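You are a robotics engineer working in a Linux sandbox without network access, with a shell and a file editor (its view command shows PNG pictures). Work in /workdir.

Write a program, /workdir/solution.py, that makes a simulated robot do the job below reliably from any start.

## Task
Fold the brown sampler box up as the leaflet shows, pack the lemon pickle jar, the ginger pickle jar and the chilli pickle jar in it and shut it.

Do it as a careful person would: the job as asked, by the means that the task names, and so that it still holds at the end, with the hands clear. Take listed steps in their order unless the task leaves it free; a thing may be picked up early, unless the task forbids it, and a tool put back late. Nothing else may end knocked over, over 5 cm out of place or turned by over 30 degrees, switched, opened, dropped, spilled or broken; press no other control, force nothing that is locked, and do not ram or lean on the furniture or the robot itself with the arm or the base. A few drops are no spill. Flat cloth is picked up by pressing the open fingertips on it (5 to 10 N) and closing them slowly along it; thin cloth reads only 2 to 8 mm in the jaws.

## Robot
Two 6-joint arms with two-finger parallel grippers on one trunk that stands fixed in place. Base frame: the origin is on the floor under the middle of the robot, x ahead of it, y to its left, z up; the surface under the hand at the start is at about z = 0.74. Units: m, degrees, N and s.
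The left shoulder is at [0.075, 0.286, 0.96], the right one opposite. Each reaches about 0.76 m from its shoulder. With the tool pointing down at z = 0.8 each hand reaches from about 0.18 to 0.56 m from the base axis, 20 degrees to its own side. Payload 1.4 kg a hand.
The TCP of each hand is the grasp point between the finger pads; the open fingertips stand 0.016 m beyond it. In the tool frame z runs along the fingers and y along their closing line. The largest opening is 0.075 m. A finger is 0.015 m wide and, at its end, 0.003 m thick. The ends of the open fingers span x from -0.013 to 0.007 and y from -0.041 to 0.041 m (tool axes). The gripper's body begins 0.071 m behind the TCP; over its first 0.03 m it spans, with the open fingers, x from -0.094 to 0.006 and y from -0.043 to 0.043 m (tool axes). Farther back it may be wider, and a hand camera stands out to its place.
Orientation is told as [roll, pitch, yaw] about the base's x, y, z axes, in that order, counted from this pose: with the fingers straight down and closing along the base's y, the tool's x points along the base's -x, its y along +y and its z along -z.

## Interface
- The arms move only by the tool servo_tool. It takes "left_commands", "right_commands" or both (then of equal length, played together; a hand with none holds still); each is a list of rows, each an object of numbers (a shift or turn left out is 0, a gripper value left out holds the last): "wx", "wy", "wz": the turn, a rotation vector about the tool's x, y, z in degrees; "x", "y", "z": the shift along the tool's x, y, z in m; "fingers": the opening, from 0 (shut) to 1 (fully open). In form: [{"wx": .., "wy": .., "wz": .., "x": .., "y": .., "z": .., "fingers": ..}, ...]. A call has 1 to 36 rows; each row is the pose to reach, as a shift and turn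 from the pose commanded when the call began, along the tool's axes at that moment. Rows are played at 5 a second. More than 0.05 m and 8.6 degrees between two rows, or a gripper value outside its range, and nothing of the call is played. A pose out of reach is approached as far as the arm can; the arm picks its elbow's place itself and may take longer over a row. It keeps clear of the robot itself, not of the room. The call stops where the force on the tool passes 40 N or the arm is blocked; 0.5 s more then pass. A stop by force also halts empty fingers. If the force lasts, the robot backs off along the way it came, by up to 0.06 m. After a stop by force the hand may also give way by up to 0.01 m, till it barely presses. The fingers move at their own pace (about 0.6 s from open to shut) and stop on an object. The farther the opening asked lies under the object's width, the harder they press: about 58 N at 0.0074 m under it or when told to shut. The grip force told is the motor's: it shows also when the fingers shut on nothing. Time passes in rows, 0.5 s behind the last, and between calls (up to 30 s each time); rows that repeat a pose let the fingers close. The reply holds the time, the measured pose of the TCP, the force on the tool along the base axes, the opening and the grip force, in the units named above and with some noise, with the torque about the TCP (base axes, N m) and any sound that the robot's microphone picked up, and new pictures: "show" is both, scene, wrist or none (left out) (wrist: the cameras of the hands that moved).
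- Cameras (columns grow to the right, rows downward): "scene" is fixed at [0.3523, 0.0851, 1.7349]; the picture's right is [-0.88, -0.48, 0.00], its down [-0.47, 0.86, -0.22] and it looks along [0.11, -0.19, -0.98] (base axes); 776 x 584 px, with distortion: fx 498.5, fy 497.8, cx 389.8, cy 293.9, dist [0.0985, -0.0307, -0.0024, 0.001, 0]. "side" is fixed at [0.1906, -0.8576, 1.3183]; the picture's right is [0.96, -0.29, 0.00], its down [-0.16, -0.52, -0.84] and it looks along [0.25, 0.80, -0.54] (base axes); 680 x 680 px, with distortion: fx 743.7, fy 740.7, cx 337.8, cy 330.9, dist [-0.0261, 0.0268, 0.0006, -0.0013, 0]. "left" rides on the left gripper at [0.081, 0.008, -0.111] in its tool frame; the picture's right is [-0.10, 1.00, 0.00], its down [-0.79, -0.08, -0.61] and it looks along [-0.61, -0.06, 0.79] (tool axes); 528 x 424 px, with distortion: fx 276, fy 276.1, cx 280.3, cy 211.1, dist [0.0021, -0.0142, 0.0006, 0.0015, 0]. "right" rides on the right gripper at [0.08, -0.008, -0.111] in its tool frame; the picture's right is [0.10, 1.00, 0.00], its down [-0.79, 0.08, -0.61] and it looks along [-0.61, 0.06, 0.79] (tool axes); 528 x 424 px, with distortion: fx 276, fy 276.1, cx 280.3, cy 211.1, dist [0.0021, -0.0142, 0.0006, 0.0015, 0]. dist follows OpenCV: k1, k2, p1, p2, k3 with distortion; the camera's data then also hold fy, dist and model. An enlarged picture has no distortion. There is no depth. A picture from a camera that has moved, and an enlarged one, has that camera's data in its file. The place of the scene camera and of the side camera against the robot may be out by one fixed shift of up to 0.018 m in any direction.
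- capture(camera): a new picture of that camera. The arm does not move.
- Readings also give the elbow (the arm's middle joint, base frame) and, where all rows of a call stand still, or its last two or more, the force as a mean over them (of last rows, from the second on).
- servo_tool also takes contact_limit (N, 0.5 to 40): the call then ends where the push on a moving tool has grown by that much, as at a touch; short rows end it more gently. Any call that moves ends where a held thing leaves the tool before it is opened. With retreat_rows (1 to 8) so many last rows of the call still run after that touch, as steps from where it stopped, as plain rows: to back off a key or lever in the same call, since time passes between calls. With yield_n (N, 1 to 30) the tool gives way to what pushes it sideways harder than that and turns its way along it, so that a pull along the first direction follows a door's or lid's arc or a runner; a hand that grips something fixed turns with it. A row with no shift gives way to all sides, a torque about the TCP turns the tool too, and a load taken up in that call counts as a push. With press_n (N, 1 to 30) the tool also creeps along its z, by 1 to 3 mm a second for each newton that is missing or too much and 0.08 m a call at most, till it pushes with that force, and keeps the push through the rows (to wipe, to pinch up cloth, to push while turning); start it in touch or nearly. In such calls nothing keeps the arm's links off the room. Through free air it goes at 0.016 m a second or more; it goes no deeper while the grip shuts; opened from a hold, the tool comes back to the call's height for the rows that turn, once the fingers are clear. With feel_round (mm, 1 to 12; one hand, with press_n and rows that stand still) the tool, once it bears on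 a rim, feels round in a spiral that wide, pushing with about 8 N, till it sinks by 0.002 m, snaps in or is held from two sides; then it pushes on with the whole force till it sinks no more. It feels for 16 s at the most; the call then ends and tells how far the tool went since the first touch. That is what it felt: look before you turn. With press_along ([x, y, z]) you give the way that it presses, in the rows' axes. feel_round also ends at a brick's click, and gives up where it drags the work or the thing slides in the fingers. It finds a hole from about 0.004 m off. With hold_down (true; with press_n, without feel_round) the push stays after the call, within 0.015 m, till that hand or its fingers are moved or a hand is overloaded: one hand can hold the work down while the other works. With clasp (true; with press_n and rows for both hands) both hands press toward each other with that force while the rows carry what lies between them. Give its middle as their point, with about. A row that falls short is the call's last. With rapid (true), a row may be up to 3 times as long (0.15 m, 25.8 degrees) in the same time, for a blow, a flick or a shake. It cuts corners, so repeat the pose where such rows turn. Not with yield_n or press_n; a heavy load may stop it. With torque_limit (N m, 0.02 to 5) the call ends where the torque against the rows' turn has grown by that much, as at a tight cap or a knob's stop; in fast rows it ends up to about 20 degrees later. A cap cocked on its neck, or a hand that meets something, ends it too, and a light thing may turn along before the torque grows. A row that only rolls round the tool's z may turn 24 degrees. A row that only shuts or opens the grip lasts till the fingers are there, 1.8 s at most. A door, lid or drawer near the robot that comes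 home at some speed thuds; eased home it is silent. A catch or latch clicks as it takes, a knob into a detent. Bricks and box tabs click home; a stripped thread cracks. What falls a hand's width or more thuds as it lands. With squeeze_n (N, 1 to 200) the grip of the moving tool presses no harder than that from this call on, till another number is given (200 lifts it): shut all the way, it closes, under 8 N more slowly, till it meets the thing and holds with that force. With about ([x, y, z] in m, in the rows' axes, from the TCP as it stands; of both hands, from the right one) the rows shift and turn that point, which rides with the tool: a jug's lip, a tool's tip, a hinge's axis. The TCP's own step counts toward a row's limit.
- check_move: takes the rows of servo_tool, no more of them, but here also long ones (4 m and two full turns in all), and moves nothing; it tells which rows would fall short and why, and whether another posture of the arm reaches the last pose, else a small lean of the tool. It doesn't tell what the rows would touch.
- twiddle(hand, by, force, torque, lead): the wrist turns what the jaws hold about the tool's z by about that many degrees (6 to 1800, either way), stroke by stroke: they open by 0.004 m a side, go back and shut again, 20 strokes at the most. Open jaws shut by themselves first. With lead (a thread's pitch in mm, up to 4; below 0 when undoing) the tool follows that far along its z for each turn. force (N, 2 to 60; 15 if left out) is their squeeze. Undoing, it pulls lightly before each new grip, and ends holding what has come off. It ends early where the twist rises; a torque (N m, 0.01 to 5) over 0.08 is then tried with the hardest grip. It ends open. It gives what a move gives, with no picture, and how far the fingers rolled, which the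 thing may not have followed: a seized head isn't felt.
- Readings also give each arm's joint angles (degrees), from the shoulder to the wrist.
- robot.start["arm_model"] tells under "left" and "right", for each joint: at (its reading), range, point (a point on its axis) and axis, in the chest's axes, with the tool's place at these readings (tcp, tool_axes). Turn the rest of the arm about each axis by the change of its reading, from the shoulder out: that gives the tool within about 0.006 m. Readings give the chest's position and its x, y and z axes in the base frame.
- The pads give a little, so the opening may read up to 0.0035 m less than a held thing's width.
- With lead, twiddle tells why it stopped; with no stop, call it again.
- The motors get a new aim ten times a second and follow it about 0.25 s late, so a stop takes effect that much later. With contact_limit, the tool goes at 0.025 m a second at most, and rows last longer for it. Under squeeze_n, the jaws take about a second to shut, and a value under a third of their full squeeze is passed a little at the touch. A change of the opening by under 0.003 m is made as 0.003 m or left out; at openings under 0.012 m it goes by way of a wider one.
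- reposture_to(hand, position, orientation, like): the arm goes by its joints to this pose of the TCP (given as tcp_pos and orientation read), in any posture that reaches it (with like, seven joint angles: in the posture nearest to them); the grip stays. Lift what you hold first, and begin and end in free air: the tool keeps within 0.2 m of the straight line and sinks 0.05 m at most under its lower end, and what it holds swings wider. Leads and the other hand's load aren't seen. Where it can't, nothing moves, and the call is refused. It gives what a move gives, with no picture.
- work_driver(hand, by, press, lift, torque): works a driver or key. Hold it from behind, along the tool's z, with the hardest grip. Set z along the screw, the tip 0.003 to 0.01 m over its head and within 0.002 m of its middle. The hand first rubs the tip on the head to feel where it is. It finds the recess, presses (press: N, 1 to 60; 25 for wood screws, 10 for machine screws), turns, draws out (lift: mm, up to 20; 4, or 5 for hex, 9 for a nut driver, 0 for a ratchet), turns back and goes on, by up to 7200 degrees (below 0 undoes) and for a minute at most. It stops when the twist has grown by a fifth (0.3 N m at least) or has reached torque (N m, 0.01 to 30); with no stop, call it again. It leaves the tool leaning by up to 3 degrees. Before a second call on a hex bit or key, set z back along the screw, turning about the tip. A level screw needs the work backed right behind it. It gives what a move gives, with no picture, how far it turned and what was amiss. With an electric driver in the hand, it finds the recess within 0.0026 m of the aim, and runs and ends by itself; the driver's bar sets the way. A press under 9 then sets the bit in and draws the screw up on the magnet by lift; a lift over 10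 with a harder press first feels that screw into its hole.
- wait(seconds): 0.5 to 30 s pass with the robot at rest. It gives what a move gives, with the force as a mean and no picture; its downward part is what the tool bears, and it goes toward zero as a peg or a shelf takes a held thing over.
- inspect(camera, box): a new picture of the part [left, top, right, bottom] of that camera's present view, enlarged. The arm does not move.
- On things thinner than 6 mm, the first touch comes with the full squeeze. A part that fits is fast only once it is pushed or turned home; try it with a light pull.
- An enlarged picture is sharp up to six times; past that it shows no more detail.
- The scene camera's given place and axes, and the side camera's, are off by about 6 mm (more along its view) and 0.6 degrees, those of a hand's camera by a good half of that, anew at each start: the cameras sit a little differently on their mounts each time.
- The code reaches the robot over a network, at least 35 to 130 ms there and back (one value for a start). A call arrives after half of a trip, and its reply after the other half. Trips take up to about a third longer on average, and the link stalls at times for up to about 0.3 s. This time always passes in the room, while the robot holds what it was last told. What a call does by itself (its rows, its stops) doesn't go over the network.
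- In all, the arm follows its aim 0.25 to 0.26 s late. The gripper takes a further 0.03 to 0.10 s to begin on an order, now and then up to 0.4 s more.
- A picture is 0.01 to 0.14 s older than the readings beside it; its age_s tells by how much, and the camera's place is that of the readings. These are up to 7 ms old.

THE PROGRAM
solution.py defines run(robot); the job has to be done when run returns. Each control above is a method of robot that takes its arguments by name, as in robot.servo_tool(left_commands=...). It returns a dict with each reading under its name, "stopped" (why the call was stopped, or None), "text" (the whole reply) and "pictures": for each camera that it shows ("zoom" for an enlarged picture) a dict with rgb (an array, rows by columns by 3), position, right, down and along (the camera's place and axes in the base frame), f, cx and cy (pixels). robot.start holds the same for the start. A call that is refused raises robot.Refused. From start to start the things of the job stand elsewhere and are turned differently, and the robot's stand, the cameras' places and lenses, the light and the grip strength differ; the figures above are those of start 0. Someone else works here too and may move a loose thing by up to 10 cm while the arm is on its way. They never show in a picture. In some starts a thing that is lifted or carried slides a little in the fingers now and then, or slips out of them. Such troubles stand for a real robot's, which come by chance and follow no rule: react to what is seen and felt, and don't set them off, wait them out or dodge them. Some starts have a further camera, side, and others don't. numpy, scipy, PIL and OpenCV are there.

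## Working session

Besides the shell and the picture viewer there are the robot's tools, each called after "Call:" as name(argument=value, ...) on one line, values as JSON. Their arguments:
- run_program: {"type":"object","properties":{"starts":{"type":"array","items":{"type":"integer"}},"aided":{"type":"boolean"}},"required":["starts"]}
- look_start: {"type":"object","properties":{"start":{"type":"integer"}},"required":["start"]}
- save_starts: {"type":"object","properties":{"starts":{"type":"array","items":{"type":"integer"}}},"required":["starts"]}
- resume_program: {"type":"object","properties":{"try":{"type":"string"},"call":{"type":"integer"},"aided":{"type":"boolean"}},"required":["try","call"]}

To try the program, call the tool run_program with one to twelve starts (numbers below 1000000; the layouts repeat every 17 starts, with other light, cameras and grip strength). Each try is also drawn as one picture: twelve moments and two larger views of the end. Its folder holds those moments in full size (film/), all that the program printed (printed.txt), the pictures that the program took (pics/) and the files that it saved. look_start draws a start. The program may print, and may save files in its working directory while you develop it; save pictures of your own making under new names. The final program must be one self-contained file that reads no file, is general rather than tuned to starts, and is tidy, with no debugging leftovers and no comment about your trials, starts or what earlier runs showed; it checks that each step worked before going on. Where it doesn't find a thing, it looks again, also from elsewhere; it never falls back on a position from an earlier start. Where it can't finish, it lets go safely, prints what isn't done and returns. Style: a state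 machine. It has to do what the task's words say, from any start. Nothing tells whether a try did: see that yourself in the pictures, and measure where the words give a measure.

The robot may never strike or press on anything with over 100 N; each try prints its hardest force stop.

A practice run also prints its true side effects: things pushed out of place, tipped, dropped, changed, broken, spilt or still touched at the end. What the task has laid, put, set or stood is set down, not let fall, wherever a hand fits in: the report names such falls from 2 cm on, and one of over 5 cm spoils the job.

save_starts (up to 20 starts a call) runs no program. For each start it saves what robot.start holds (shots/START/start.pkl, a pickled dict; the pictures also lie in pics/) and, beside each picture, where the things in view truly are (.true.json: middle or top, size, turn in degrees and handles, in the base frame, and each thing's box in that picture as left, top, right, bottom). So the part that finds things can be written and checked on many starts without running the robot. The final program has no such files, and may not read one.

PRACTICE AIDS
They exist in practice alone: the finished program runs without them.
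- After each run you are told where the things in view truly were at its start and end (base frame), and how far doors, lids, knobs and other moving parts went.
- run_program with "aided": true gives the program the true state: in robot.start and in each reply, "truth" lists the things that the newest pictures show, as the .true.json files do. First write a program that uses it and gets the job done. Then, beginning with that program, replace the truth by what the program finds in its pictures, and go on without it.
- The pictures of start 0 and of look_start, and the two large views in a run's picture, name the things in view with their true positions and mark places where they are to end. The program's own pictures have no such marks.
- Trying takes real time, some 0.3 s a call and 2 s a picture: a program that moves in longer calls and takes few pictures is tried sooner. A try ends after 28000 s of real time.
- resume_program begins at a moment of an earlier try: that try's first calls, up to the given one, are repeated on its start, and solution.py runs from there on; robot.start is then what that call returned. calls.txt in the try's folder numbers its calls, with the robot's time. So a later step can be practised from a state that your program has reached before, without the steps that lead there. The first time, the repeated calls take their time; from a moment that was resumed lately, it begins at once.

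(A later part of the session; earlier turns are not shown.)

```bash
cd /workdir && cat src/m2_see.py src/m6_run.py
```

```text
# ---------------------------------------------------------------- seeing

# The colours of the jars' lids: redness, yellowness and hue, and the least chroma and redness, as in shadow.
LIDS = {'lemon': (0.22, 1.3, 0.75, 45, -0.3), 'ginger': (0.59, 0.82, 0.38, 38, 0.35), 'chilli': (1.05, 0.18, 0.05, 22, 0.45)}
LID_HEIGHT = TABLE + 0.0365
CLEAR_LID = 4
LEAFLET, LEAFLET_LEAN = np.array([428, 303]), 31


class Picture:
    """An undistorted picture with its camera data and the colour features that tell card from the rest."""

    def __init__(self, data):
        rgb = data['rgb']
        self.f, self.centre = data['f'], np.array([data['cx'], data['cy']])
        if 'dist' in data:
            K = np.array([[self.f, 0, data['cx']], [0, data.get('fy', self.f), data['cy']], [0, 0, 1]])
            plain = K.copy()
            plain[1, 1] = self.f
            rgb = cv2.undistort(np.maximum(rgb, 1), K, np.array(data['dist'], float), None, plain)
        self.rgb = rgb
        self.position = np.array(data['position'], float)
        u, _, v = np.linalg.svd(np.stack([data['right'], data['down'], data['along']], 1))
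        self.axes = u @ v
        r, g, b = np.log(cv2.GaussianBlur(rgb.astype(np.float32), (0, 0), 0.7) + 6).transpose(2, 0, 1)
        self.warmth, self.redness, self.light = g - b + 0.3 * (r - g), r - g, (r + g) / 2
        self.hidden = cv2.dilate((rgb.max(2) == 0).astype(np.float32), np.ones((5, 5)))

    def pixels(self, X):
        return X[..., :2] / np.maximum(X[..., 2:], 1e-3) * self.f + self.centre

    def hide(self, corners, margin):
        """Leaves out the part of the picture that a convex body covers; its corners are in the camera's axes."""
        a, b = corners[corners[:, 2] > 0.02][:, None], corners[corners[:, 2] <= 0.02][None]
        if len(a):
            cut = a + (b - a) * (a[..., 2:] - 0.02) / (a[..., 2:] - b[..., 2:])
            uv = self.pixels(np.vstack([a[:, 0], cut.reshape(-1, 3)]))
            hull = cv2.convexHull(np.round(np.clip(uv, -9000, 9000)).astype(np.int32))
            cv2.fillConvexPoly(self.hidden, hull, 1)
            cv2.polylines(self.hidden, [hull], True, 1, 2 * margin + 1)

    def hide_balls(self, centres, radii):
        for X, r in zip(centres, radii):
            if X[2] > r:
                size = r * self.f * np.linalg.norm(X) / X[2] ** 2
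                cv2.circle(self.hidden, tuple(np.round(self.pixels(X)).astype(int).tolist()), int(size) + 1, 1, -1)

    def lid_colour(self, jar):
        """How like the colour of this jar's lid each pixel is. Gloss pales a lid, but leaves its hue."""
        redness, yellowness, true_hue, chroma, palest = LIDS[jar]
        r, g, b = cv2.GaussianBlur(self.rgb.astype(np.float32), (0, 0), 0.7).transpose(2, 0, 1)
        hue = (g - b) / np.maximum(r - b, 1)
        away = np.hypot(self.redness - redness, self.warmth - 0.3 * self.redness - yellowness)
        like = ramp(away, 0.55, 0.35) * ramp(r - b, chroma, 1.33 * chroma) * ramp(np.abs(hue - true_hue), 0.19, 0.14) * (self.redness > palest)
        like *= ramp(self.light - cv2.dilate(self.light * (like > 0.5), np.ones((31, 31))), -0.65, -0.45)
        share = cv2.blur(like, (51, 51)) + 1e-4
        lid_hue, lid_chroma, lid_light = (cv2.blur(layer * like, (51, 51)) / share for layer in (hue, r - b, self.light))
        gloss = ramp(np.abs(hue - lid_hue), 0.14, 0.09) * ramp((r - b) / (lid_chroma + 1), 0.35, 0.5) * ramp(self.light - lid_light, 0, 0.1)
        return np.maximum(like, gloss * ramp(share, 0.01, 0.03))

    def sample(self, layer, uv, outside=0):
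        uv = uv.astype(np.float32)
        return cv2.remap(layer, uv[..., 0], uv[..., 1], cv2.INTER_LINEAR, None, cv2.BORDER_CONSTANT, outside)

    def cuts(self, uv, normal, reach):
        """Warmth, light and cover along the normals through these points."""
        grid = uv[:, None] + np.arange(-reach - 4, reach + 5)[None, :, None] * normal[:, None]
        along = (normal[:, ::-1] * [1, -1])[:, None]
        warmth, light = (np.mean([self.sample(layer, grid + k * along) for k in (-3, -1.5, 0, 1.5, 3)], 0)
                         for layer in (self.warmth, self.light))
        return warmth, light, np.maximum(self.sample(self.hidden, grid + 2 * along, 1), self.sample(self.hidden, grid - 2 * along, 1))


def at(cut, k):
    return cut[:, 4 + k:cut.shape[1] - 4 + k]


def drop(cut):
    return (at(cut, -1) + at(cut, -2) - at(cut, 1) - at(cut, 2)) / 2


def ramp(x, low, high):
    return np.clip((x - low) / (high - low), 0, 1)


def thinned(strength):
    peak = cv2.dilate(strength.astype(np.float32), np.ones((1, 5)))
    return strength ** 4 / np.maximum(peak, 1e-3) ** 3 / np.maximum(peak, 1) / 2


def card_edges(picture, uv, normal, tags, reach):
    """How much each offset along the normals looks like an edge of card, and which points are in sight."""
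    warmth, light, hidden = picture.cuts(uv, normal, reach)
    inside = warmth[:, :reach + 2][hidden[:, :reach + 2] < 0.1]
    warmth = warmth - (np.percentile(inside, 65) if len(inside) else 0)
    card = ramp(np.abs(at(warmth, -3) + at(warmth, -4)) / 2, 0.2, 0.11)
    rim = np.maximum(drop(warmth) - 0.03, 0) / 0.1 + ramp(drop(light), 0.15, 0.6) * 0.6
    rim *= 0.3 + 0.7 * np.maximum(ramp(np.minimum(at(warmth, 3), at(warmth, 4)), -0.06, -0.14), ramp(at(light, -3) - at(light, 3), 0.5, 0.8))
    shade = np.abs(drop(light) - (at(light, -4) - at(light, -2) + at(light, 2) - at(light, 4)) * 0.4)
    seen = np.maximum(at(hidden, -3), at(hidden, 3)) < 0.1
    return thinned(np.where(tags[:, 1:], np.maximum(shade - 0.03, 0) / 0.15, rim) * card * seen), seen[:, reach]


def align(edges, A, start, scatter, weight):
    """The whitened state z that best lays the points on their edges, when they move by A @ z pixels."""
    reach = edges.shape[1] // 2
    t, rows = np.arange(-reach, reach + 1), np.arange(len(A))
    Z = np.vstack([start, start + np.random.default_rng(0).normal(size=(1500, len(start))) * scatter])

    def blurred(table, sigma):
        return table @ np.exp(-0.5 * ((t[:, None] - t[None]) / sigma) ** 2)

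    def look_up(table, Z):
        k = np.clip((Z - start) @ A.T + reach, 0, 2 * reach - 1e-3)
        i = k.astype(int)
        return table[rows, i] * (1 - k + i) + table[rows, i + 1] * (k - i)

    def cost(mass, Z):
        return 0.5 * (Z ** 2).sum(1) - 2 * np.log(1 + np.minimum(look_up(mass, Z), 1.5) / 0.25) @ weight

    sigmas = [s for s in (7, 5, 3.5, 2.5) if s < reach / 3] + [1.8, 1.3, 1.3]
    for keep, sigma in zip([40, 40, 20, 20, 10, 10, 10], sigmas):
        mass, moment = blurred(edges, sigma), blurred(edges * t, sigma)
        Z = Z[np.argsort(cost(mass, Z))[:keep if scatter else 1]]
        for _ in range(3):
            m = look_up(mass, Z)
            w = 4 * weight * m / (m + 0.25) / sigma ** 2
            target = look_up(moment, Z) / (m + 1e-6) + A @ start
            H = (A.T * w[:, None]) @ A + np.eye(len(start))
            Z = np.linalg.solve(H, ((w * target) @ A)[..., None])[..., 0]
    best = np.argmin(cost(mass, Z))
    return Z[best], H[best], np.minimum(look_up(mass, Z)[best] * 1.5, 1)


def fit_outline(picture, x0, P, outline, score, guess=None):
    """Updates the state (x0, P) so that a model's outline lies on the picture's edges.

    outline(x) gives a function from the state to points in the camera's axes, the ways along and
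    across the edge at each point, their weights and their tags; score rates offsets across the edges."""
    values, vectors = np.linalg.eigh(P)
    L = vectors[:, values > 1e-13] * np.sqrt(values[values > 1e-13])
    z = np.zeros(L.shape[1]) if guess is None else np.linalg.lstsq(L, guess - x0, rcond=None)[0]
    for limit, scatter in ((48, 1.0), (20, 0.3), (7, 0.0)):
        x = x0 + L @ z
        points, along, across, weight, tags = outline(x)
        X = points(x)
        uv = picture.pixels(X)
        keep = (X[:, 2] > 0.03) & (uv > 0).all(1) & (uv < picture.rgb.shape[1::-1]).all(1)
        if keep.sum() < 12:
            return None
        uv, tags = uv[keep], tags[keep]
        along, across = (picture.pixels(X + d / 1000)[keep] - uv for d in (along, across))
        normal = unit(along)[:, ::-1] * [1, -1]
        normal *= np.sign((normal * across).sum(1) + 1e-9)[:, None]
        moved = np.array([picture.pixels(points(x + d)[keep]) - uv for d in np.eye(len(x)) * 1e-5])
        A = (moved * normal).sum(2).T / 1e-5 @ L
        reach = int(np.clip(3 * np.percentile(np.linalg.norm(A, axis=1), 95) + 4, 7, limit))
        edges, seen = score(picture, uv, normal, tags, reach)
        weight = weight[keep] * np.minimum(1, np.linalg.norm(along, axis=1) * 0.8)
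        z, H, support = align(edges, A, z, scatter, weight)
    return dict(x=x0 + L @ z, P=L @ np.linalg.inv(H) @ L.T, surprise=z @ z,
                tags=tags[seen], support=support[seen], weight=weight[seen], uv=uv[seen])


def hand_pieces(opening):
    """Corners of the two fingers and the body, in the tool's axes, from the point between the fingertips."""
    finger = np.array([(7, 0, 1), (-14, 0, 1), (7, 4, 1), (7, 25, -58), (7, 27, -78), (7, 0, -88), (-84, 0, -78), (-84, 14, -88)])
    finger = finger + [0, opening / 2, 0]
    body = np.array(list(itertools.product((-94, 14), (-60, 60), (-80, -200))))
    return finger / 1000, finger * [1, -1, 1] / 1000, body / 1000


def finger_outline():
    """Points on the outline of the open fingers as their own camera sees it, with the ways along and across."""
    corners = np.array([(5, 58, -51), (5, 51.6, -36), (5, 45.8, -21), (7, 40.5, 0),
                        (7, 39.2, 0), (-14.4, 39.2, -3), (-24.3, 39.2, -16), (-38.1, 39.2, -38)])
    ways = [(0, 1, 0)] * 3 + [(0, 0, 1)] + [(0, -1, 0)] * 3
    rows = np.array([(a + (b - a) * (k + 0.5) / n, unit(b - a), way)
                     for a, b, n, way in zip(corners, corners[1:], (5, 5, 7, 1, 0, 6, 6), ways) for k in range(n)])
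    return np.vstack([rows, rows * [1, -1, 1]]).transpose(1, 0, 2)


def finger_edges(picture, uv, normal, tags, reach):
    light = picture.cuts(uv, normal, reach)[1]
    return thinned(np.maximum(-drop(light) - 0.05, 0) / 0.25 * ramp(at(light, -3), 4.5, 4.1)), np.ones(len(uv), bool)


def fit_mount(picture, position, axes):
    """The camera's true place and axes on its hand, from where its picture shows the open fingers."""
    X, along, across = finger_outline()

    def outline(_):
        return (lambda x: (X / 1000 - position - x[:3]) @ turn(x[3:]) @ axes,
                along @ axes, across @ axes, np.full(len(X), 0.5), np.arange(len(X)))

    fit = fit_outline(picture, np.zeros(6), np.diag([0.003] * 3 + [0.3 * RAD] * 3) ** 2, outline, finger_edges)
    return position + fit['x'][:3], turn(fit['x'][3:]) @ axes, fit['support'].mean()


def box_outline(edges, place):
    """The outline function of the box, where place(x) gives its crease angles and its pose in the camera."""
    def outline(x):
        angles, R, t = place(x)
        panel, flat, along, across, backed = edges.visible(angles, -R.T @ t * 1000)

        def points(x):
            angles, R, t = place(x)
            Rs, ts = unfold(angles)
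            return (np.einsum('nij,nj->ni', Rs[panel], flat) + ts[panel]) @ R.T / 1000 + t

        return points, along @ R.T, across @ R.T, np.where(backed, 0.08, 0.2), np.stack([panel, backed], 1)
    return outline


def lid_rim(*heights):
    return np.array([(22 * cs(a)[0], 22 * cs(a)[1], z) for a in range(0, 360, 15) for z in heights]) / 1000


def spot_lid(picture, eye, jar):
    """The middle of a jar's lid and how uncertain that is in millimetres, or None. eye is the camera's frame."""
    mask = cv2.morphologyEx((picture.lid_colour(jar) > 0.5).astype(np.uint8), cv2.MORPH_CLOSE, np.ones((3, 3)))
    best = 0.5, None
    for contour in cv2.findContours(mask, cv2.RETR_EXTERNAL, cv2.CHAIN_APPROX_NONE)[0]:
        hull = cv2.convexHull(contour).astype(np.float32)
        m = cv2.moments(hull)
        if m['m00'] < 40:
            continue
        ray = eye.axes @ np.r_[(np.array([m['m10'], m['m01']]) / m['m00'] - picture.centre) / picture.f, 1]
        place = eye.origin + ray * (LID_HEIGHT - eye.origin[2]) / min(ray[2], -0.05)
        if place[0] - place[1] < 0.15 or np.linalg.norm(place[:2] - (0.5, 0)) > 0.45:
            continue
        model = cv2.convexHull(picture.pixels(eye.local(place + lid_rim(-3.5, 3.5)) / 1000).astype(np.float32))
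        common = cv2.intersectConvexConvex(hull, model)[0]
        fit = common / (m['m00'] + cv2.contourArea(model) - common) * (cv2.contourArea(contour) / m['m00']) ** 0.5
        if fit > best[0]:
            best = fit, (place, hull[:, 0])
    return best[1] and fit_rim(picture, eye, *best[1])


def fit_rim(picture, eye, place, patch):
    """Lays a lid's upper rim on the outline of its patch of colour, on the side away from the jar's label."""
    def pixels(X):
        return picture.pixels(eye.local(X) / 1000)

    def misses(place):
        gaps = (pixels(place + lid_rim(3)) @ normals).max(0) - (patch @ normals).max(0) - 0.5
        return np.r_[gaps * eye.local(place)[2] / picture.f, (place[2] - LID_HEIGHT) * 250]

    normals = np.array([cs(bearing(pixels(place + UP * 0.01) - pixels(place)) + a) for a in range(-90, 91, 15)]).T
    for _ in range(3):
        slopes = np.array([misses(place + step) - misses(place) for step in np.eye(3) / 1000]).T
        place = place - np.linalg.lstsq(slopes, misses(place), rcond=None)[0] / 1000
    ray = place - eye.origin
    return eye.origin + ray * (LID_HEIGHT - eye.origin[2]) / min(ray[2], -0.01), 1 + 2 * np.sqrt(np.mean(misses(place) ** 2))


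def spot_box(picture, eye, surface, centre, headings):
    """The likeliest places and headings of a box with these surface points, by its brown shape in a picture."""
    cell = 0.005
    ticks = np.arange(-120, 121) * cell
    grid = np.stack(np.meshgrid(centre[0] + ticks, centre[1] + ticks, TABLE), -1)[:, :, 0]
    uv = picture.pixels(eye.local(grid) / 1000)
    seen = 1 - picture.sample(picture.hidden, uv, 1)
    warmth, redness, light = (picture.sample(layer, uv) for layer in (picture.warmth, picture.redness, picture.light))
    near = (seen > 0.5) & (np.linalg.norm(grid[..., :2] - centre[:2], axis=2) < 0.3)
    table, bright = np.percentile(warmth[near], 15), np.percentile(light[near], 60)
    card = ramp(warmth - table, 0.17, 0.27) * ramp(redness, 0.5, 0.4) * ramp(light - bright, -1.0, -0.7)
    found = []
    for heading in headings:
        X = lying(*centre[:2], heading).point(surface)
        X = eye.origin + (X - eye.origin) * (TABLE - eye.origin[2]) / (X[:, 2:] - eye.origin[2])
        ij = np.clip(np.round((X[:, :2] - centre[:2]) / cell).astype(int) + 80, 0, 160)
        shape = np.zeros((161, 161), np.uint8)
        shape[ij[:, 1], ij[:, 0]] = 1
        shape = cv2.morphologyEx(shape, cv2.MORPH_CLOSE, np.ones((3, 3)))
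        template = 2.0 * shape - cv2.dilate(shape, np.ones((11, 11)))
        score = cv2.filter2D((2 * card - 1) * seen, -1, template, borderType=cv2.BORDER_CONSTANT) * (near | (seen <= 0.5))
        best = np.unravel_index(np.argmax(score), score.shape)
        found.append((score[best], *grid[best][:2], heading))
    return [place[1:] for place in sorted(found, reverse=True)[:4]]


def standing(x, y, azimuth):
    """The frame of the leaflet with the middle of its foot here: across it, up along it, and out of its face."""
    return Frame(np.array([x, y, TABLE]), rot(UP, azimuth - 90) @ rot([1, 0, 0], 90 - LEAFLET_LEAN))


def spot_leaflet(sights):
    """Where the leaflet stands, by how much whiter the pictures are inside its rim than outside, or None."""
    def contrast(feet, azimuth, inset):
        board, score = standing(0, 0, azimuth), 0
        rims = [board.point(border * (*(LEAFLET + 2 * grown), 0) + (0, LEAFLET[1] / 2, 0)) + feet[:, None] for grown in (-inset, inset)]
        for (picture, eye), white in zip(sights, whiteness):
            inner, outer = (picture.pixels(eye.local(rim) / 1000) for rim in rims)
            seen = picture.sample(picture.hidden, inner, 1) + picture.sample(picture.hidden, outer, 1) < 0.1
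            score += (np.clip(picture.sample(white, inner) - picture.sample(white, outer), -0.3, 0.35) * seen).mean(1)
        return score.max(), *feet[score.argmax(), :2], azimuth

    whiteness = [np.log(cv2.GaussianBlur(picture.rgb.min(2).astype(np.float32), (0, 0), 1) + 6) for picture, _ in sights]
    border = np.array([point for a in np.linspace(-0.47, 0.47, 9) for b in (-0.5, 0.5) for point in ((a, b, 0), (b, a, 0))])
    best = 0, 0.55, -0.35, -45
    for step, count, inset in ((12, 22, 11), (3, 6, 6)):
        offsets, turns = np.arange(-count, count + 1) * step / 1000, np.arange(-count // 2, count // 2 + 1) * step / 3
        feet = np.array(list(itertools.product(best[1] + offsets, best[2] + offsets, [0])))
        best = max(contrast(feet, best[3] + turned, inset) for turned in turns)
    return best[1:] if best[0] > 0.2 else None
    # ---- the machine

    def free_hand(self, hand):
        """Lets go of whatever the hand holds, without dropping it, and draws the hand back."""
        arm = self.arms[hand]
        if arm.grip > 8 and 38 < arm.width < 45 and arm.pose.tip[2] > TABLE + 0.02:
            with contextlib.suppress(Trouble):
                self.go(hand, [raised(arm.pose, 11 - (arm.pose.tip[2] - TABLE) * 1000)], contact_limit=12)
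        pose = arm.pose._replace(opening=min(arm.width + 14, 75) if arm.width > 1 else 0)
        if not self.resting(hand):
            for aims in ([pose] * 3, [withdrawn(pose, 30)], [raised(withdrawn(pose, 30), 50)]):
                with contextlib.suppress(Trouble):
                    self.go(hand, aims, squeeze_n=200)
        self.pinching.discard(hand)

    def free_hands(self):
        self.free_hand('right')
        with contextlib.suppress(Trouble):
            self.level_tray()
        self.free_hand('left')
        for hand in ('right', 'left', 'right'):
            with contextlib.suppress(Trouble):
                self.rest(hand)

    def recover(self):
        """With the hands clear, looks at how things stand, and strikes off what has come undone."""
        self.free_hands()
        if not self.found:
            return self.survey
        tracker = self.tracker
        tracker.loosen(10, **{name: 10 for name in NAMES[1:] if tracker.angle(name) > 10})
        if self.done.issuperset(LIDS):
            self.travel('left', self.at_front(115, 120, 60, 60))
            self.look_at_lid()
            self.done.discard('flap in the tray')
            if self.slope() > 168:
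                self.done.add('flap in the tray')
                return self.press_lid
        else:
            self.look_round()
        self.done -= {name for name, least in LEAST.items() if tracker.angle(name) < least - 8 and ('ear' not in name or tracker.angle('front') < 20)}
        return self.clear_table

    def look_round(self):
        """Finds the box again, with the fixed camera and with each hand above it, and sees whether a fold has come undone."""
        guesses = [{}]
        if 'front wall' not in self.done:
            guesses += [{name: angle} for name in self.done if 'ear' in name.split() for angle in (90, 55, 10)]
        if 'front wall' not in self.done and 'far front ear' in self.done:
            guesses += [dict(front=a, top=b / 2, inner=b / 2) for a, b in ((2, 2), (25, 15), (48, 50), (50, 95), (88, 95), (88, 170))]
        self.locate('scene', guesses=guesses)
        for hand in HANDS:
            tip = self.tracker.box.point((40, 0, 160))
            tip[:2] = np.clip(tip[:2], (0.34, -0.07), (0.42, 0.05))
            with contextlib.suppress(Trouble):
                self.travel(hand, Aim(tip, facing(self.arms[hand].radial(tip), 15), 75))
            self.locate(hand, 'scene', guesses=guesses)
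            self.rest(hand)

    def work(self, state):
        """Runs the states. After a step that went wrong it recovers and goes on with the first step that is not done."""
        visits = collections.Counter()
        while state and max(self.failures.values(), default=0) < 5:
            visits[state.__name__] += 1
            try:
                require(visits[state.__name__] < 25, 'no headway')
                state = state()
            except Trouble as trouble:
                print(f'{state.__name__}: {trouble}')
                self.failures[state.__name__] += 1
                state = self.recover
        if state:
            self.free_hands()
            print('Not done:', ', '.join(part + ' jar' * (part in LIDS) for _, parts in STEPS for part in parts if part not in self.done))
        else:
            print('The box is folded, packed and shut.')


def run(robot):
    job = Job(robot)
    job.work(job.survey)
```

```bash
cd /workdir && cat src/m3_rig.py
```

```text
# ---------------------------------------------------------------- where things are

class Trouble(Exception):
    """A step did not work."""


def require(condition, problem):
    if not condition:
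        raise Trouble(problem)


def error_modes(chain, q):
    """How the fingertips' true pose departs from the read one, per standard deviation of each cause."""
    tip, R, points, axes = chain.forward(q)
    J = chain.jacobian(q)[2] * RAD
    shift, swing = np.vstack([np.eye(3), np.zeros((3, 3))]) / 1000, np.vstack([np.zeros((3, 3)), np.eye(3)]) * RAD
    load = np.cross(axes, tip - R[:, 2] * 0.12 - points)[:, 2] * 9.81
    base = swing - np.vstack([skew(tip - points[0]), np.zeros((3, 3))]) * RAD
    return np.hstack([shift * 6.3, base * 0.65, J[:, 3:] * 1.9, shift @ frame(axes[5], axes[4]), swing @ R * 0.3,
                      J * load * [0.06, 0.06, 0.06, 0.8, 0.8, 0.8], shift * 1.5, swing * 0.35])


class Tracker:
    """A Kalman filter over the box's pose and creases, the errors of the arms and the fixed camera, and the jars."""
    SOURCE = {'scene': slice(20, 26), 'left': slice(26, 53), 'right': slice(53, 80)}
    JAR = {jar: 80 + 2 * i for i, jar in enumerate(LIDS)}

    def __init__(self):
        self.x = np.zeros(86)
        self.x[:3] = 0.4, -0.1, TABLE
        self.P = np.diag(np.r_[0.02, 0.02, 0.001, 0.002, 0.002, 0.06, np.full(14, 0.005), np.ones(66)] ** 2)
        self.posture = dict.fromkeys(HANDS, np.zeros(6))
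        self.outline, self.locked, self.leaflet = Outline(), set(), None

    @staticmethod
    def placed(x):
        return Frame(x[:3], turn([x[3], x[4], 0]) @ turn([0, 0, x[5]]))

    @property
    def state(self):
        return self.x.copy(), self.P.copy()

    @state.setter
    def state(self, state):
        self.x, self.P = state[0].copy(), state[1].copy()

    @property
    def box(self):
        return self.placed(self.x.copy())

    @box.setter
    def box(self, box):
        self.x[:3], self.x[3:5] = box.origin, rotvec(box.axes @ rot(UP, -self.heading))[:2]

    @property
    def heading(self):
        return self.x[5] / RAD

    def angle(self, name):
        return self.x[5 + NAMES.index(name)] / RAD

    def panel(self, name, box=None, **creases):
        """The frame in which a panel has its coordinates of the flat blank; the box may be given another frame or other angles."""
        angles, box = [creases.get(crease, self.angle(crease)) * RAD for crease in NAMES[1:]], box or self.box
        R, t = (part[NAMES.index(name)] for part in unfold(angles))
        return Frame(box.point(t), box.axes @ R)

    def surface(self):
        return self.outline.surface(self.x[6:20])

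    def reset(self, i, value, spread):
        self.P[i], self.P[:, i] = 0, 0
        self.x[i], self.P[i, i] = value, spread ** 2

    def expect(self, name, angle, spread):
        self.reset(5 + NAMES.index(name), angle * RAD, spread * RAD)

    def put(self, x, y, heading, spread):
        for i, value, scale in ((0, x, 0.001), (1, y, 0.001), (5, heading * RAD, 0.25 * RAD)):
            self.reset(i, value, spread * scale)

    def loosen(self, spread, **creases):
        """Allows for the box having slid by about this many millimetres, and for creases having moved, unless they are locked."""
        self.P[[0, 1, 5], [0, 1, 5]] += (spread * np.array([0.001, 0.001, 0.25 * RAD])) ** 2
        for name in creases.keys() - self.locked:
            self.P[5 + NAMES.index(name), 5 + NAMES.index(name)] += (creases[name] * RAD) ** 2

    def lock(self, name, angle):
        self.expect(name, angle, 0.3)
        self.locked.add(name)

    def kept(self, hand, q):
        """The share of the arm's local error at the last look that still holds in this posture."""
        return math.exp(-np.sum((q - self.posture[hand]) ** 2))

    def error(self, hand, chain, q):
        return error_modes(chain, q) @ (self.x[self.SOURCE[hand]] * np.r_[np.ones(21), np.full(6, self.kept(hand, q))])

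    def arrive(self, hand, q):
        local, kept = np.arange(self.SOURCE[hand].stop - 6, self.SOURCE[hand].stop), 0.9 * self.kept(hand, q)
        self.x[local] *= kept
        self.P[local] *= kept
        self.P[:, local] *= kept
        self.P[local, local] += 1 - kept ** 2
        self.posture[hand] = q

    def observe(self, view):
        """Updates the state from a view, if the box's edges are found in it; gives the fit or None."""
        self.loosen(0, **{name: 1 for name in NAMES[1:] if abs(self.angle(name)) > 6})
        M = np.zeros((26, len(self.x)))
        M[:20, :20], M[20:, self.SOURCE[view.camera]] = np.eye(20), view.modes

        def place(y):
            box, eye = self.placed(y), view.eye(y[20:])
            return y[6:20], eye.axes.T @ box.axes, eye.local(box.origin) / 1000

        y, S = M @ self.x, M @ self.P @ M.T
        fit = fit_outline(view.picture, y, S, box_outline(self.outline, place), card_edges)
        if fit is None or fit['weight'].sum() < 3:
            return None
        fit['score'] = (fit['support'] - 0.4) @ fit['weight']
        fit['weight'] *= np.where(fit['tags'][:, 1], 0.25, 1)
        fit['quality'] = np.average(fit['support'], weights=fit['weight'])
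        if fit['quality'] < 0.5:
            return None
        gain = np.linalg.solve(S + np.eye(26) * 1e-13, M @ self.P).T
        self.x = self.x + gain @ (fit['x'] - y)
        self.P = self.P + gain @ (fit['P'] - S) @ gain.T
        self.P = (self.P + self.P.T) / 2
        return fit

    def jar(self, jar):
        return np.r_[self.x[self.JAR[jar]:][:2], TABLE]

    def put_jar(self, jar, place, spread):
        for k in (0, 1):
            self.reset(self.JAR[jar] + k, place[k], spread / 1000)

    def sight(self, view, jar):
        """Updates the state from where a view shows a jar's lid; tells whether it does."""
        found = spot_lid(view.picture, self.eye(view), jar)
        if found is None:
            return False
        seen, i = self.eye(view).local(found[0]), self.JAR[jar]

        def miss(x):
            X = view.eye(view.modes @ x[self.SOURCE[view.camera]]).local((x[i], x[i + 1], LID_HEIGHT))
            return X[:2] * seen[2] / X[2] - seen[:2]

        for moved in (np.linalg.norm(found[0][:2] - self.x[i:i + 2]) > 0.15, True):
            if moved and found[1] > CLEAR_LID and self.P[i, i] < 0.5:
                return False
            if moved:
                self.put_jar(jar, found[0], 100)
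            error = miss(self.x)
            H = np.array([miss(self.x + d) - error for d in np.eye(len(self.x)) * 1e-5]).T / 1e-5
            S = H @ self.P @ H.T + np.eye(2) * found[1] ** 2
            if error @ np.linalg.solve(S, error) < 14:
                break
        gain = np.linalg.solve(S, H @ self.P).T
        self.x, self.P = self.x - gain @ error, self.P - gain @ S @ gain.T
        return True

    def eye(self, view):
        return view.eye(view.modes @ self.x[self.SOURCE[view.camera]])


class View(collections.namedtuple('View', 'camera picture carrier mount modes')):
    """A picture with the read pose of what carries its camera, the mount on that, and the modes of its error."""

    def eye(self, error):
        R = turn(error[3:]) @ self.carrier.axes
        return Frame(self.carrier.origin + error[:3] + R @ self.mount[0], R @ self.mount[1])


# ---------------------------------------------------------------- the robot

CHEST = np.array([[-0.1, -0.43, 0.80], [0.15, 0.43, 0.89]])
HEAD = np.array([[-0.15, -0.15, 0.89], [0.05, 0.15, 1.5]])


def hand_balls(opening):
    """Balls that cover a hand, in the tool's axes from between the fingertips: x, y, z and radius."""
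    finger = [(x, y + opening / 2, z, r) for x, y, z, r in (
        (2, 2, -5, 5), (-9, 2, -5, 5), (1, 4, -16, 6), (-17, 3, -16, 6), (0, 6, -29, 8), (-28, 4, -29, 7),
        (-3, 9, -45, 11), (-40, 5, -44, 9), (-6, 12, -65, 15), (-56, 6, -61, 11), (-74, 6, -77, 12))]
    finger += [(-15, 26, -100, 24), (-72, 22, -100, 22)]
    middle = [(-35, 0, -110, 28), (0, 0, -135, 36), (0, 0, -175, 45), (50, 0, -140, 12), (90, 0, -138, 20)]
    return np.array(finger + [(x, -y, z, r) for x, y, z, r in finger] + middle) / 1000


class Arm:
    """One arm: its kinematics, its camera's mount, its last readings and the pose last commanded."""
    STIFFNESS = np.array([250, 400, 350, 11, 12, 10.0])

    def __init__(self, name, start, tracker):
        self.name, self.tracker = name, tracker
        self.chain = Chain(start['arm_model'][name], np.array(start['chest position']))
        self.read(start)
        self.command, self.stopped = self.reading, False
        picture, (tip, R) = Picture(start['pictures'][name]), self.reading
        self.nominal = R.T @ (picture.position - tip), R.T @ picture.axes
        self.mount = fit_mount(picture, *self.nominal)

    def read(self, reply):
        def value(key):
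            return np.array(reply[f'{self.name}_{key}'])
        R = Rotation.from_euler('xyz', value('orientation'), degrees=True).as_matrix() @ DOWN
        self.reading = value('tcp_pos') + R[:, 2] * TIP, R
        self.joints = value('joint angles')
        self.q = self.joints[Chain.JOINTS] * RAD
        self.width, self.grip, self.force = float(value('width')) * 1000, float(value('grip_force')), value('ft_force')

    @property
    def pose(self):
        """Where the fingertips truly are."""
        return self.true_pose(self.q, *self.reading)

    @property
    def astray(self):
        return np.linalg.norm(self.command[0] - self.reading[0])

    def true_pose(self, q, tip, R):
        error = self.tracker.error(self.name, self.chain, q)
        return Aim(tip + error[:3], turn(error[3:]) @ R)

    def radial(self, point):
        return bearing(point - self.chain.points[0])

    def solve(self, aim, q=None):
        """Posture and margin to the limits for an aim, and the pose to command so that the soft joints give its force."""
        q = self.chain.inverse(aim.tip, aim.R, q)[0]
        error = self.tracker.error(self.name, self.chain, q)
        q, margin = self.chain.inverse(aim.tip - error[:3], turn(-error[3:]) @ aim.R, q)
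        bent = q
        if aim.force is not None:
            lever = np.zeros(3) if aim.at is None else aim.at - aim.tip
            bent = q + self.chain.jacobian(q)[2].T @ np.r_[aim.force, np.cross(lever, aim.force)] / self.STIFFNESS
        return q, margin, self.chain.forward(np.clip(bent, *self.chain.limits.T))[:2]

    def balls(self, Q, opening, errors=None):
        """Centres and radii of balls that cover the hand and the arm, for a stack of postures with these errors of pose."""
        errors = self.errors(Q) if errors is None else errors
        tip, R, points, axes = self.chain.forward(Q)
        hand, k = hand_balls(opening), np.linspace(0, 1, 5)[:, None]
        offsets = hand[:, :3] @ R.transpose(0, 2, 1)
        links = [points[:, None, a] * (1 - k) + points[:, None, a + 1] * k for a in (2, 3)]
        links.append(points[:, None, 4] - axes[:, None, 4] * self.chain.axes[0, 2] * 0.045)
        centres = np.concatenate([(tip + errors[:, :3])[:, None] + offsets + np.cross(errors[:, None, 3:], offsets)] + links, 1)
        return centres, np.r_[hand[:, 3], np.full(5, 0.05), np.full(5, 0.045), 0.038]

    def errors(self, Q):
        return np.array([self.tracker.error(self.name, self.chain, q) for q in Q])


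class Rig:
    """Moves the arms through aims and takes pictures."""

    def __init__(self, robot, tracker):
        self.robot, self.tracker, self.heard = robot, tracker, ''
        self.arms = {name: Arm(name, robot.start, tracker) for name in HANDS}
        self.scene = {key: value for key, value in robot.start['pictures']['scene'].items() if key != 'rgb'}
        self.scene_size = robot.start['pictures']['scene']['rgb'].shape[1::-1]

    def rows(self, ways, pace):
        """Evenly spaced commands for each hand, with the hands' aims kept in step."""
        rows = {name: [] for name in ways}
        last = {name: (self.arms[name].command, self.arms[name].q) for name in ways}
        for i in range(max(map(len, ways.values()))):
            legs = {}
            for name, aims in ways.items():
                aim, (begin, q) = aims[min(i, len(aims) - 1)], last[name]
                if aim.tip is not None:
                    q, margin, end = self.arms[name].solve(aim, q)
                    require(margin > -3, 'a pose is out of reach')
                    last[name] = end, q
                end = last[name][0]
                legs[name] = begin, end[0] - begin[0], rotvec(begin[1].T @ end[1]), aim.opening
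            n = math.ceil(max(max(np.linalg.norm(d) / 0.04, np.linalg.norm(w) / (8.4 * RAD), 0.01) for _, d, w, _ in legs.values()) / pace)
            for name, ((tip, R), d, w, opening) in legs.items():
                rows[name] += [(tip + d * k / n, R @ turn(w * k / n), opening) for k in range(1, n + 1)]
        return rows

    def move(self, ways, pace=1.0, holding=False, **options):
        """Plays the aims of one hand or both. Unless a hand is holding a jar, card that leaves the jaws ends nothing."""
        rows = self.rows(ways, pace)
        while any(rows.values()):
            commands = {}
            for name, poses in rows.items():
                tip0, R0 = self.arms[name].command
                commands[name + '_commands'] = [
                    dict(zip(('x', 'y', 'z', 'wx', 'wy', 'wz'), np.r_[R0.T @ (tip - tip0 - (R - R0)[:, 2] * TIP), rotvec(R0.T @ R) / RAD].tolist()),
                         **({} if opening is None else {'fingers': float(np.clip(opening / 75, 0, 1))}))
                    for tip, R, opening in poses[:36]]
            reply = self.take(self.call('servo_tool', **commands, **options))
            row = re.search(r'stopped in row (\d+)', reply['text'])
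            missed = any(float(far) > 0.008 or float(askew) > 4 for far, askew in re.findall(r'short by ([\d.]+) m and ([\d.]+)', reply['text']))
            done, short = int(row.group(1)) if row else 36, reply['stopped'] or missed
            for name, arm in self.arms.items():
                if name in rows:
                    arm.command = rows[name][:done][-1][:2]
                if (short or 'now the measured one' in reply['text']) and (name in rows or f'{name} hand' in reply['text']):
                    arm.command, arm.stopped = arm.reading, True
                arm.stopped |= name in rows and 'short by' in reply['text']
            if short:
                require('held thing left' in reply['text'] and not holding, reply['stopped'] or 'a pose is out of reach')
                rows = {name: self.bridge(self.arms[name].command, poses[min(done, len(poses) - 1):]) for name, poses in rows.items()}
            else:
                rows = {name: poses[36:] for name, poses in rows.items()}

    @staticmethod
    def bridge(begin, poses):
        """The remaining commands, led into from where a stop left the hand."""
        (tip, R), (end_tip, end_R, opening) = begin, poses[0]
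        return [(tip + (end_tip - tip) * k, R @ turn(rotvec(R.T @ end_R) * k), opening) for k in (1 / 3, 2 / 3)] + poses

    def settle(self, hand):
        """Commands the pose of a hand in free air outright, where the pose that its rows count from is known only roughly."""
        arm = self.arms[hand]
        if arm.stopped or arm.astray > 0.004:
            tip, R = arm.command
            with contextlib.suppress(Trouble):
                self.take(self.call('reposture_to', hand=hand, position=(tip - R[:, 2] * TIP).tolist(), like=arm.joints.tolist(),
                                    orientation=Rotation.from_matrix(R @ DOWN).as_euler('xyz', degrees=True).tolist()))
                arm.stopped = False

    def call(self, control, **arguments):
        try:
            reply = getattr(self.robot, control)(**arguments)
        except self.robot.Refused as refusal:
            raise Trouble(str(refusal)) from refusal
        self.heard += reply['text']
        return reply

    def take(self, reply):
        for arm in self.arms.values():
            arm.read(reply)
        return reply

    def wait(self, seconds):
        self.take(self.call('wait', seconds=seconds))

    def view(self, camera, centre=None, half=0.3):
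        """A new view, with the robot masked out; the fixed camera's may be enlarged round a point."""
        if centre is None or camera in HANDS:
            reply = self.call('capture', camera=camera)
        else:
            X = np.array([self.scene[key] for key in ('right', 'down', 'along')]) @ (centre - self.scene['position'])
            uv, reach = X[:2] / X[2] * self.scene['f'] + [self.scene['cx'], self.scene['cy']], half * self.scene['f'] / X[2]
            window = np.r_[np.maximum(uv - reach, 0), np.minimum(uv + reach, self.scene_size)].astype(int).tolist()
            reply = self.call('inspect', camera=camera, box=window)
        picture = Picture(reply['pictures'].get('zoom') or reply['pictures'][camera])
        if camera in HANDS:
            arm = self.arms[camera]
            if arm.width > 74 and arm.mount[2] < 0.9:
                arm.mount = max(arm.mount, fit_mount(picture, *arm.nominal), key=lambda mount: mount[2])
            self.tracker.arrive(camera, arm.q)
            R = picture.axes @ arm.nominal[1].T
            view = View(camera, picture, Frame(picture.position - R @ arm.nominal[0], R), arm.mount, error_modes(arm.chain, arm.q))
            for piece in hand_pieces(arm.width):
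                picture.hide((piece - arm.mount[0]) @ arm.mount[1], 1)
        else:
            view = View(camera, picture, Frame(picture.position, picture.axes), (np.zeros(3), np.eye(3)),
                        np.diag([0.008] * 3 + [0.6 * RAD] * 3))
        eye = self.tracker.eye(view)
        picture.hide(eye.local(np.array(list(itertools.product(*CHEST.T)))) / 1000, 3)
        for name, arm in self.arms.items():
            if name != camera:
                centres, radii = arm.balls(arm.q[None], arm.width)
                picture.hide_balls(eye.local(centres[0]) / 1000, radii + 0.012)
        return view


class Planner:
    """Finds ways for an arm that keep clear of the room, the box, the jars and the other arm."""

    def __init__(self, rig, hand, jars, depth, opening, load=0):
        self.depth, self.leaflet = depth, rig.tracker.leaflet
        self.arm, self.opening, self.load, self.jars = rig.arms[hand], opening, load, np.reshape(list(jars), (-1, 3))
        other = rig.arms[HANDS[1 - HANDS.index(hand)]]
        centres, radii = other.balls(other.q[None], other.width)
        self.other = centres[0, radii > 0.0105], radii[radii > 0.0105] + 0.012
        self.card = cKDTree(rig.tracker.box.point(rig.tracker.surface()))

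    def gaps(self, Q, errors=None):
        """For each posture, the least gap to each kind of obstacle."""
        C, r = self.arm.balls(Q, self.opening, errors)
        if self.load:
            C, r = np.concatenate([C, C[:, [0, 13]].mean(1)[:, None]], 1), np.r_[r, self.load]
        x, y, z = C.transpose(2, 0, 1)
        jar = np.hypot(np.maximum(np.linalg.norm(C[..., None, :2] - self.jars[:, :2], axis=-1) - 0.022, 0),
                       np.maximum(z - TABLE - 0.04, 0)[..., None]).min(2, initial=1)
        leaflet = (0.69 + 0.75 * (z - TABLE) - x + y) * 0.62
        if self.leaflet:
            across, _, before = standing(*self.leaflet).local(C).transpose(2, 0, 1)
            leaflet = np.max([before, np.abs(across) - LEAFLET[0] / 2], 0) / 1000 - 0.008
        gaps = dict(table=z - TABLE, wall=(self.depth + 0.07 - x - y) * 0.71, jar=jar, leaflet=np.maximum(leaflet, z - TABLE - 0.27),
                    chest=np.linalg.norm(C - np.clip(C, *CHEST), axis=-1) - 0.25 * r,
                    head=np.linalg.norm(C - np.clip(C, *HEAD), axis=-1),
                    card=np.minimum(self.card.query(C, distance_upper_bound=0.09)[0], 0.09) - HALF / 1000,
                    arm=(np.linalg.norm(C[:, :, None] - self.other[0], axis=-1) - self.other[1]).min(2))
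        return {kind: (gap - r).min(1) for kind, gap in gaps.items()}

    def rate(self, aims, ignore=()):
        """The least gap in millimetres along these aims. An arm that is nearly stretched counts as a small gap."""
        Q, q = [], None
        for aim in aims:
            q, margin, _ = self.arm.solve(aim, q)
            if margin < 0:
                return -1000
            Q.append(q)
        gaps = [gap.min() * 1000 for kind, gap in self.gaps(np.array(Q)).items() if kind not in ignore]
        return min(*gaps, (np.min(Q, 0)[2] / RAD - Chain.ELBOW) * 0.8)

    def route(self, goal):
        """Postures from the present one to the goal, and how badly they cut into the wanted gaps."""
        chain, rng = self.arm.chain, np.random.default_rng(0)
        ends = np.array([self.arm.q, goal])
        end_tips, end_gaps, end_errors = chain.forward(ends)[0], self.gaps(ends), self.arm.errors(ends)

        def dense(vias, degrees):
            knots = [ends[0], *vias, ends[1]]
            return np.vstack([np.linspace(a, b, int(np.abs(b - a).max() / (degrees * RAD)) + 2)[1:] for a, b in zip(knots, knots[1:])])

        def cost(vias):
            Q = dense(vias, 2.5)
            travelled = np.linalg.norm(chain.forward(Q)[0][:, None] - end_tips, axis=2)
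            short = sum(np.maximum(np.minimum(0.03, (end_gaps[kind] + 0.25 * travelled).min(1)) - 0.003 - gap, 0).sum()
                        for kind, gap in self.gaps(Q, np.linspace(*end_errors, len(Q))).items())
            return short * 3000 + len(Q), short

        low, high = np.maximum(chain.limits[:, 0] + 0.05, [-3, -3, 0.3, -3, 0.25, -3]), chain.limits[:, 1] - [0.05, 0.05, 0.1, 0.05, 0.25, 0.05]
        vias, best = [], cost([])
        for k in range(500 if best[1] > 0 else 0):
            fresh = k < 100 or not len(vias)
            around = np.linspace(*ends, 5)[1:4] if fresh else vias
            trial = around + rng.normal(size=(3, 6)) * (0.08 if fresh else rng.choice([0.03, 0.12]))
            trial = np.clip(trial + rng.normal(size=6) * (0.35 if fresh else 0.04), low, high)
            if (result := cost(trial)) < best:
                vias, best = trial, result
            if k > 160 and best[1] < 0.001:
                break
        return dense(vias, 6), best[1]
```

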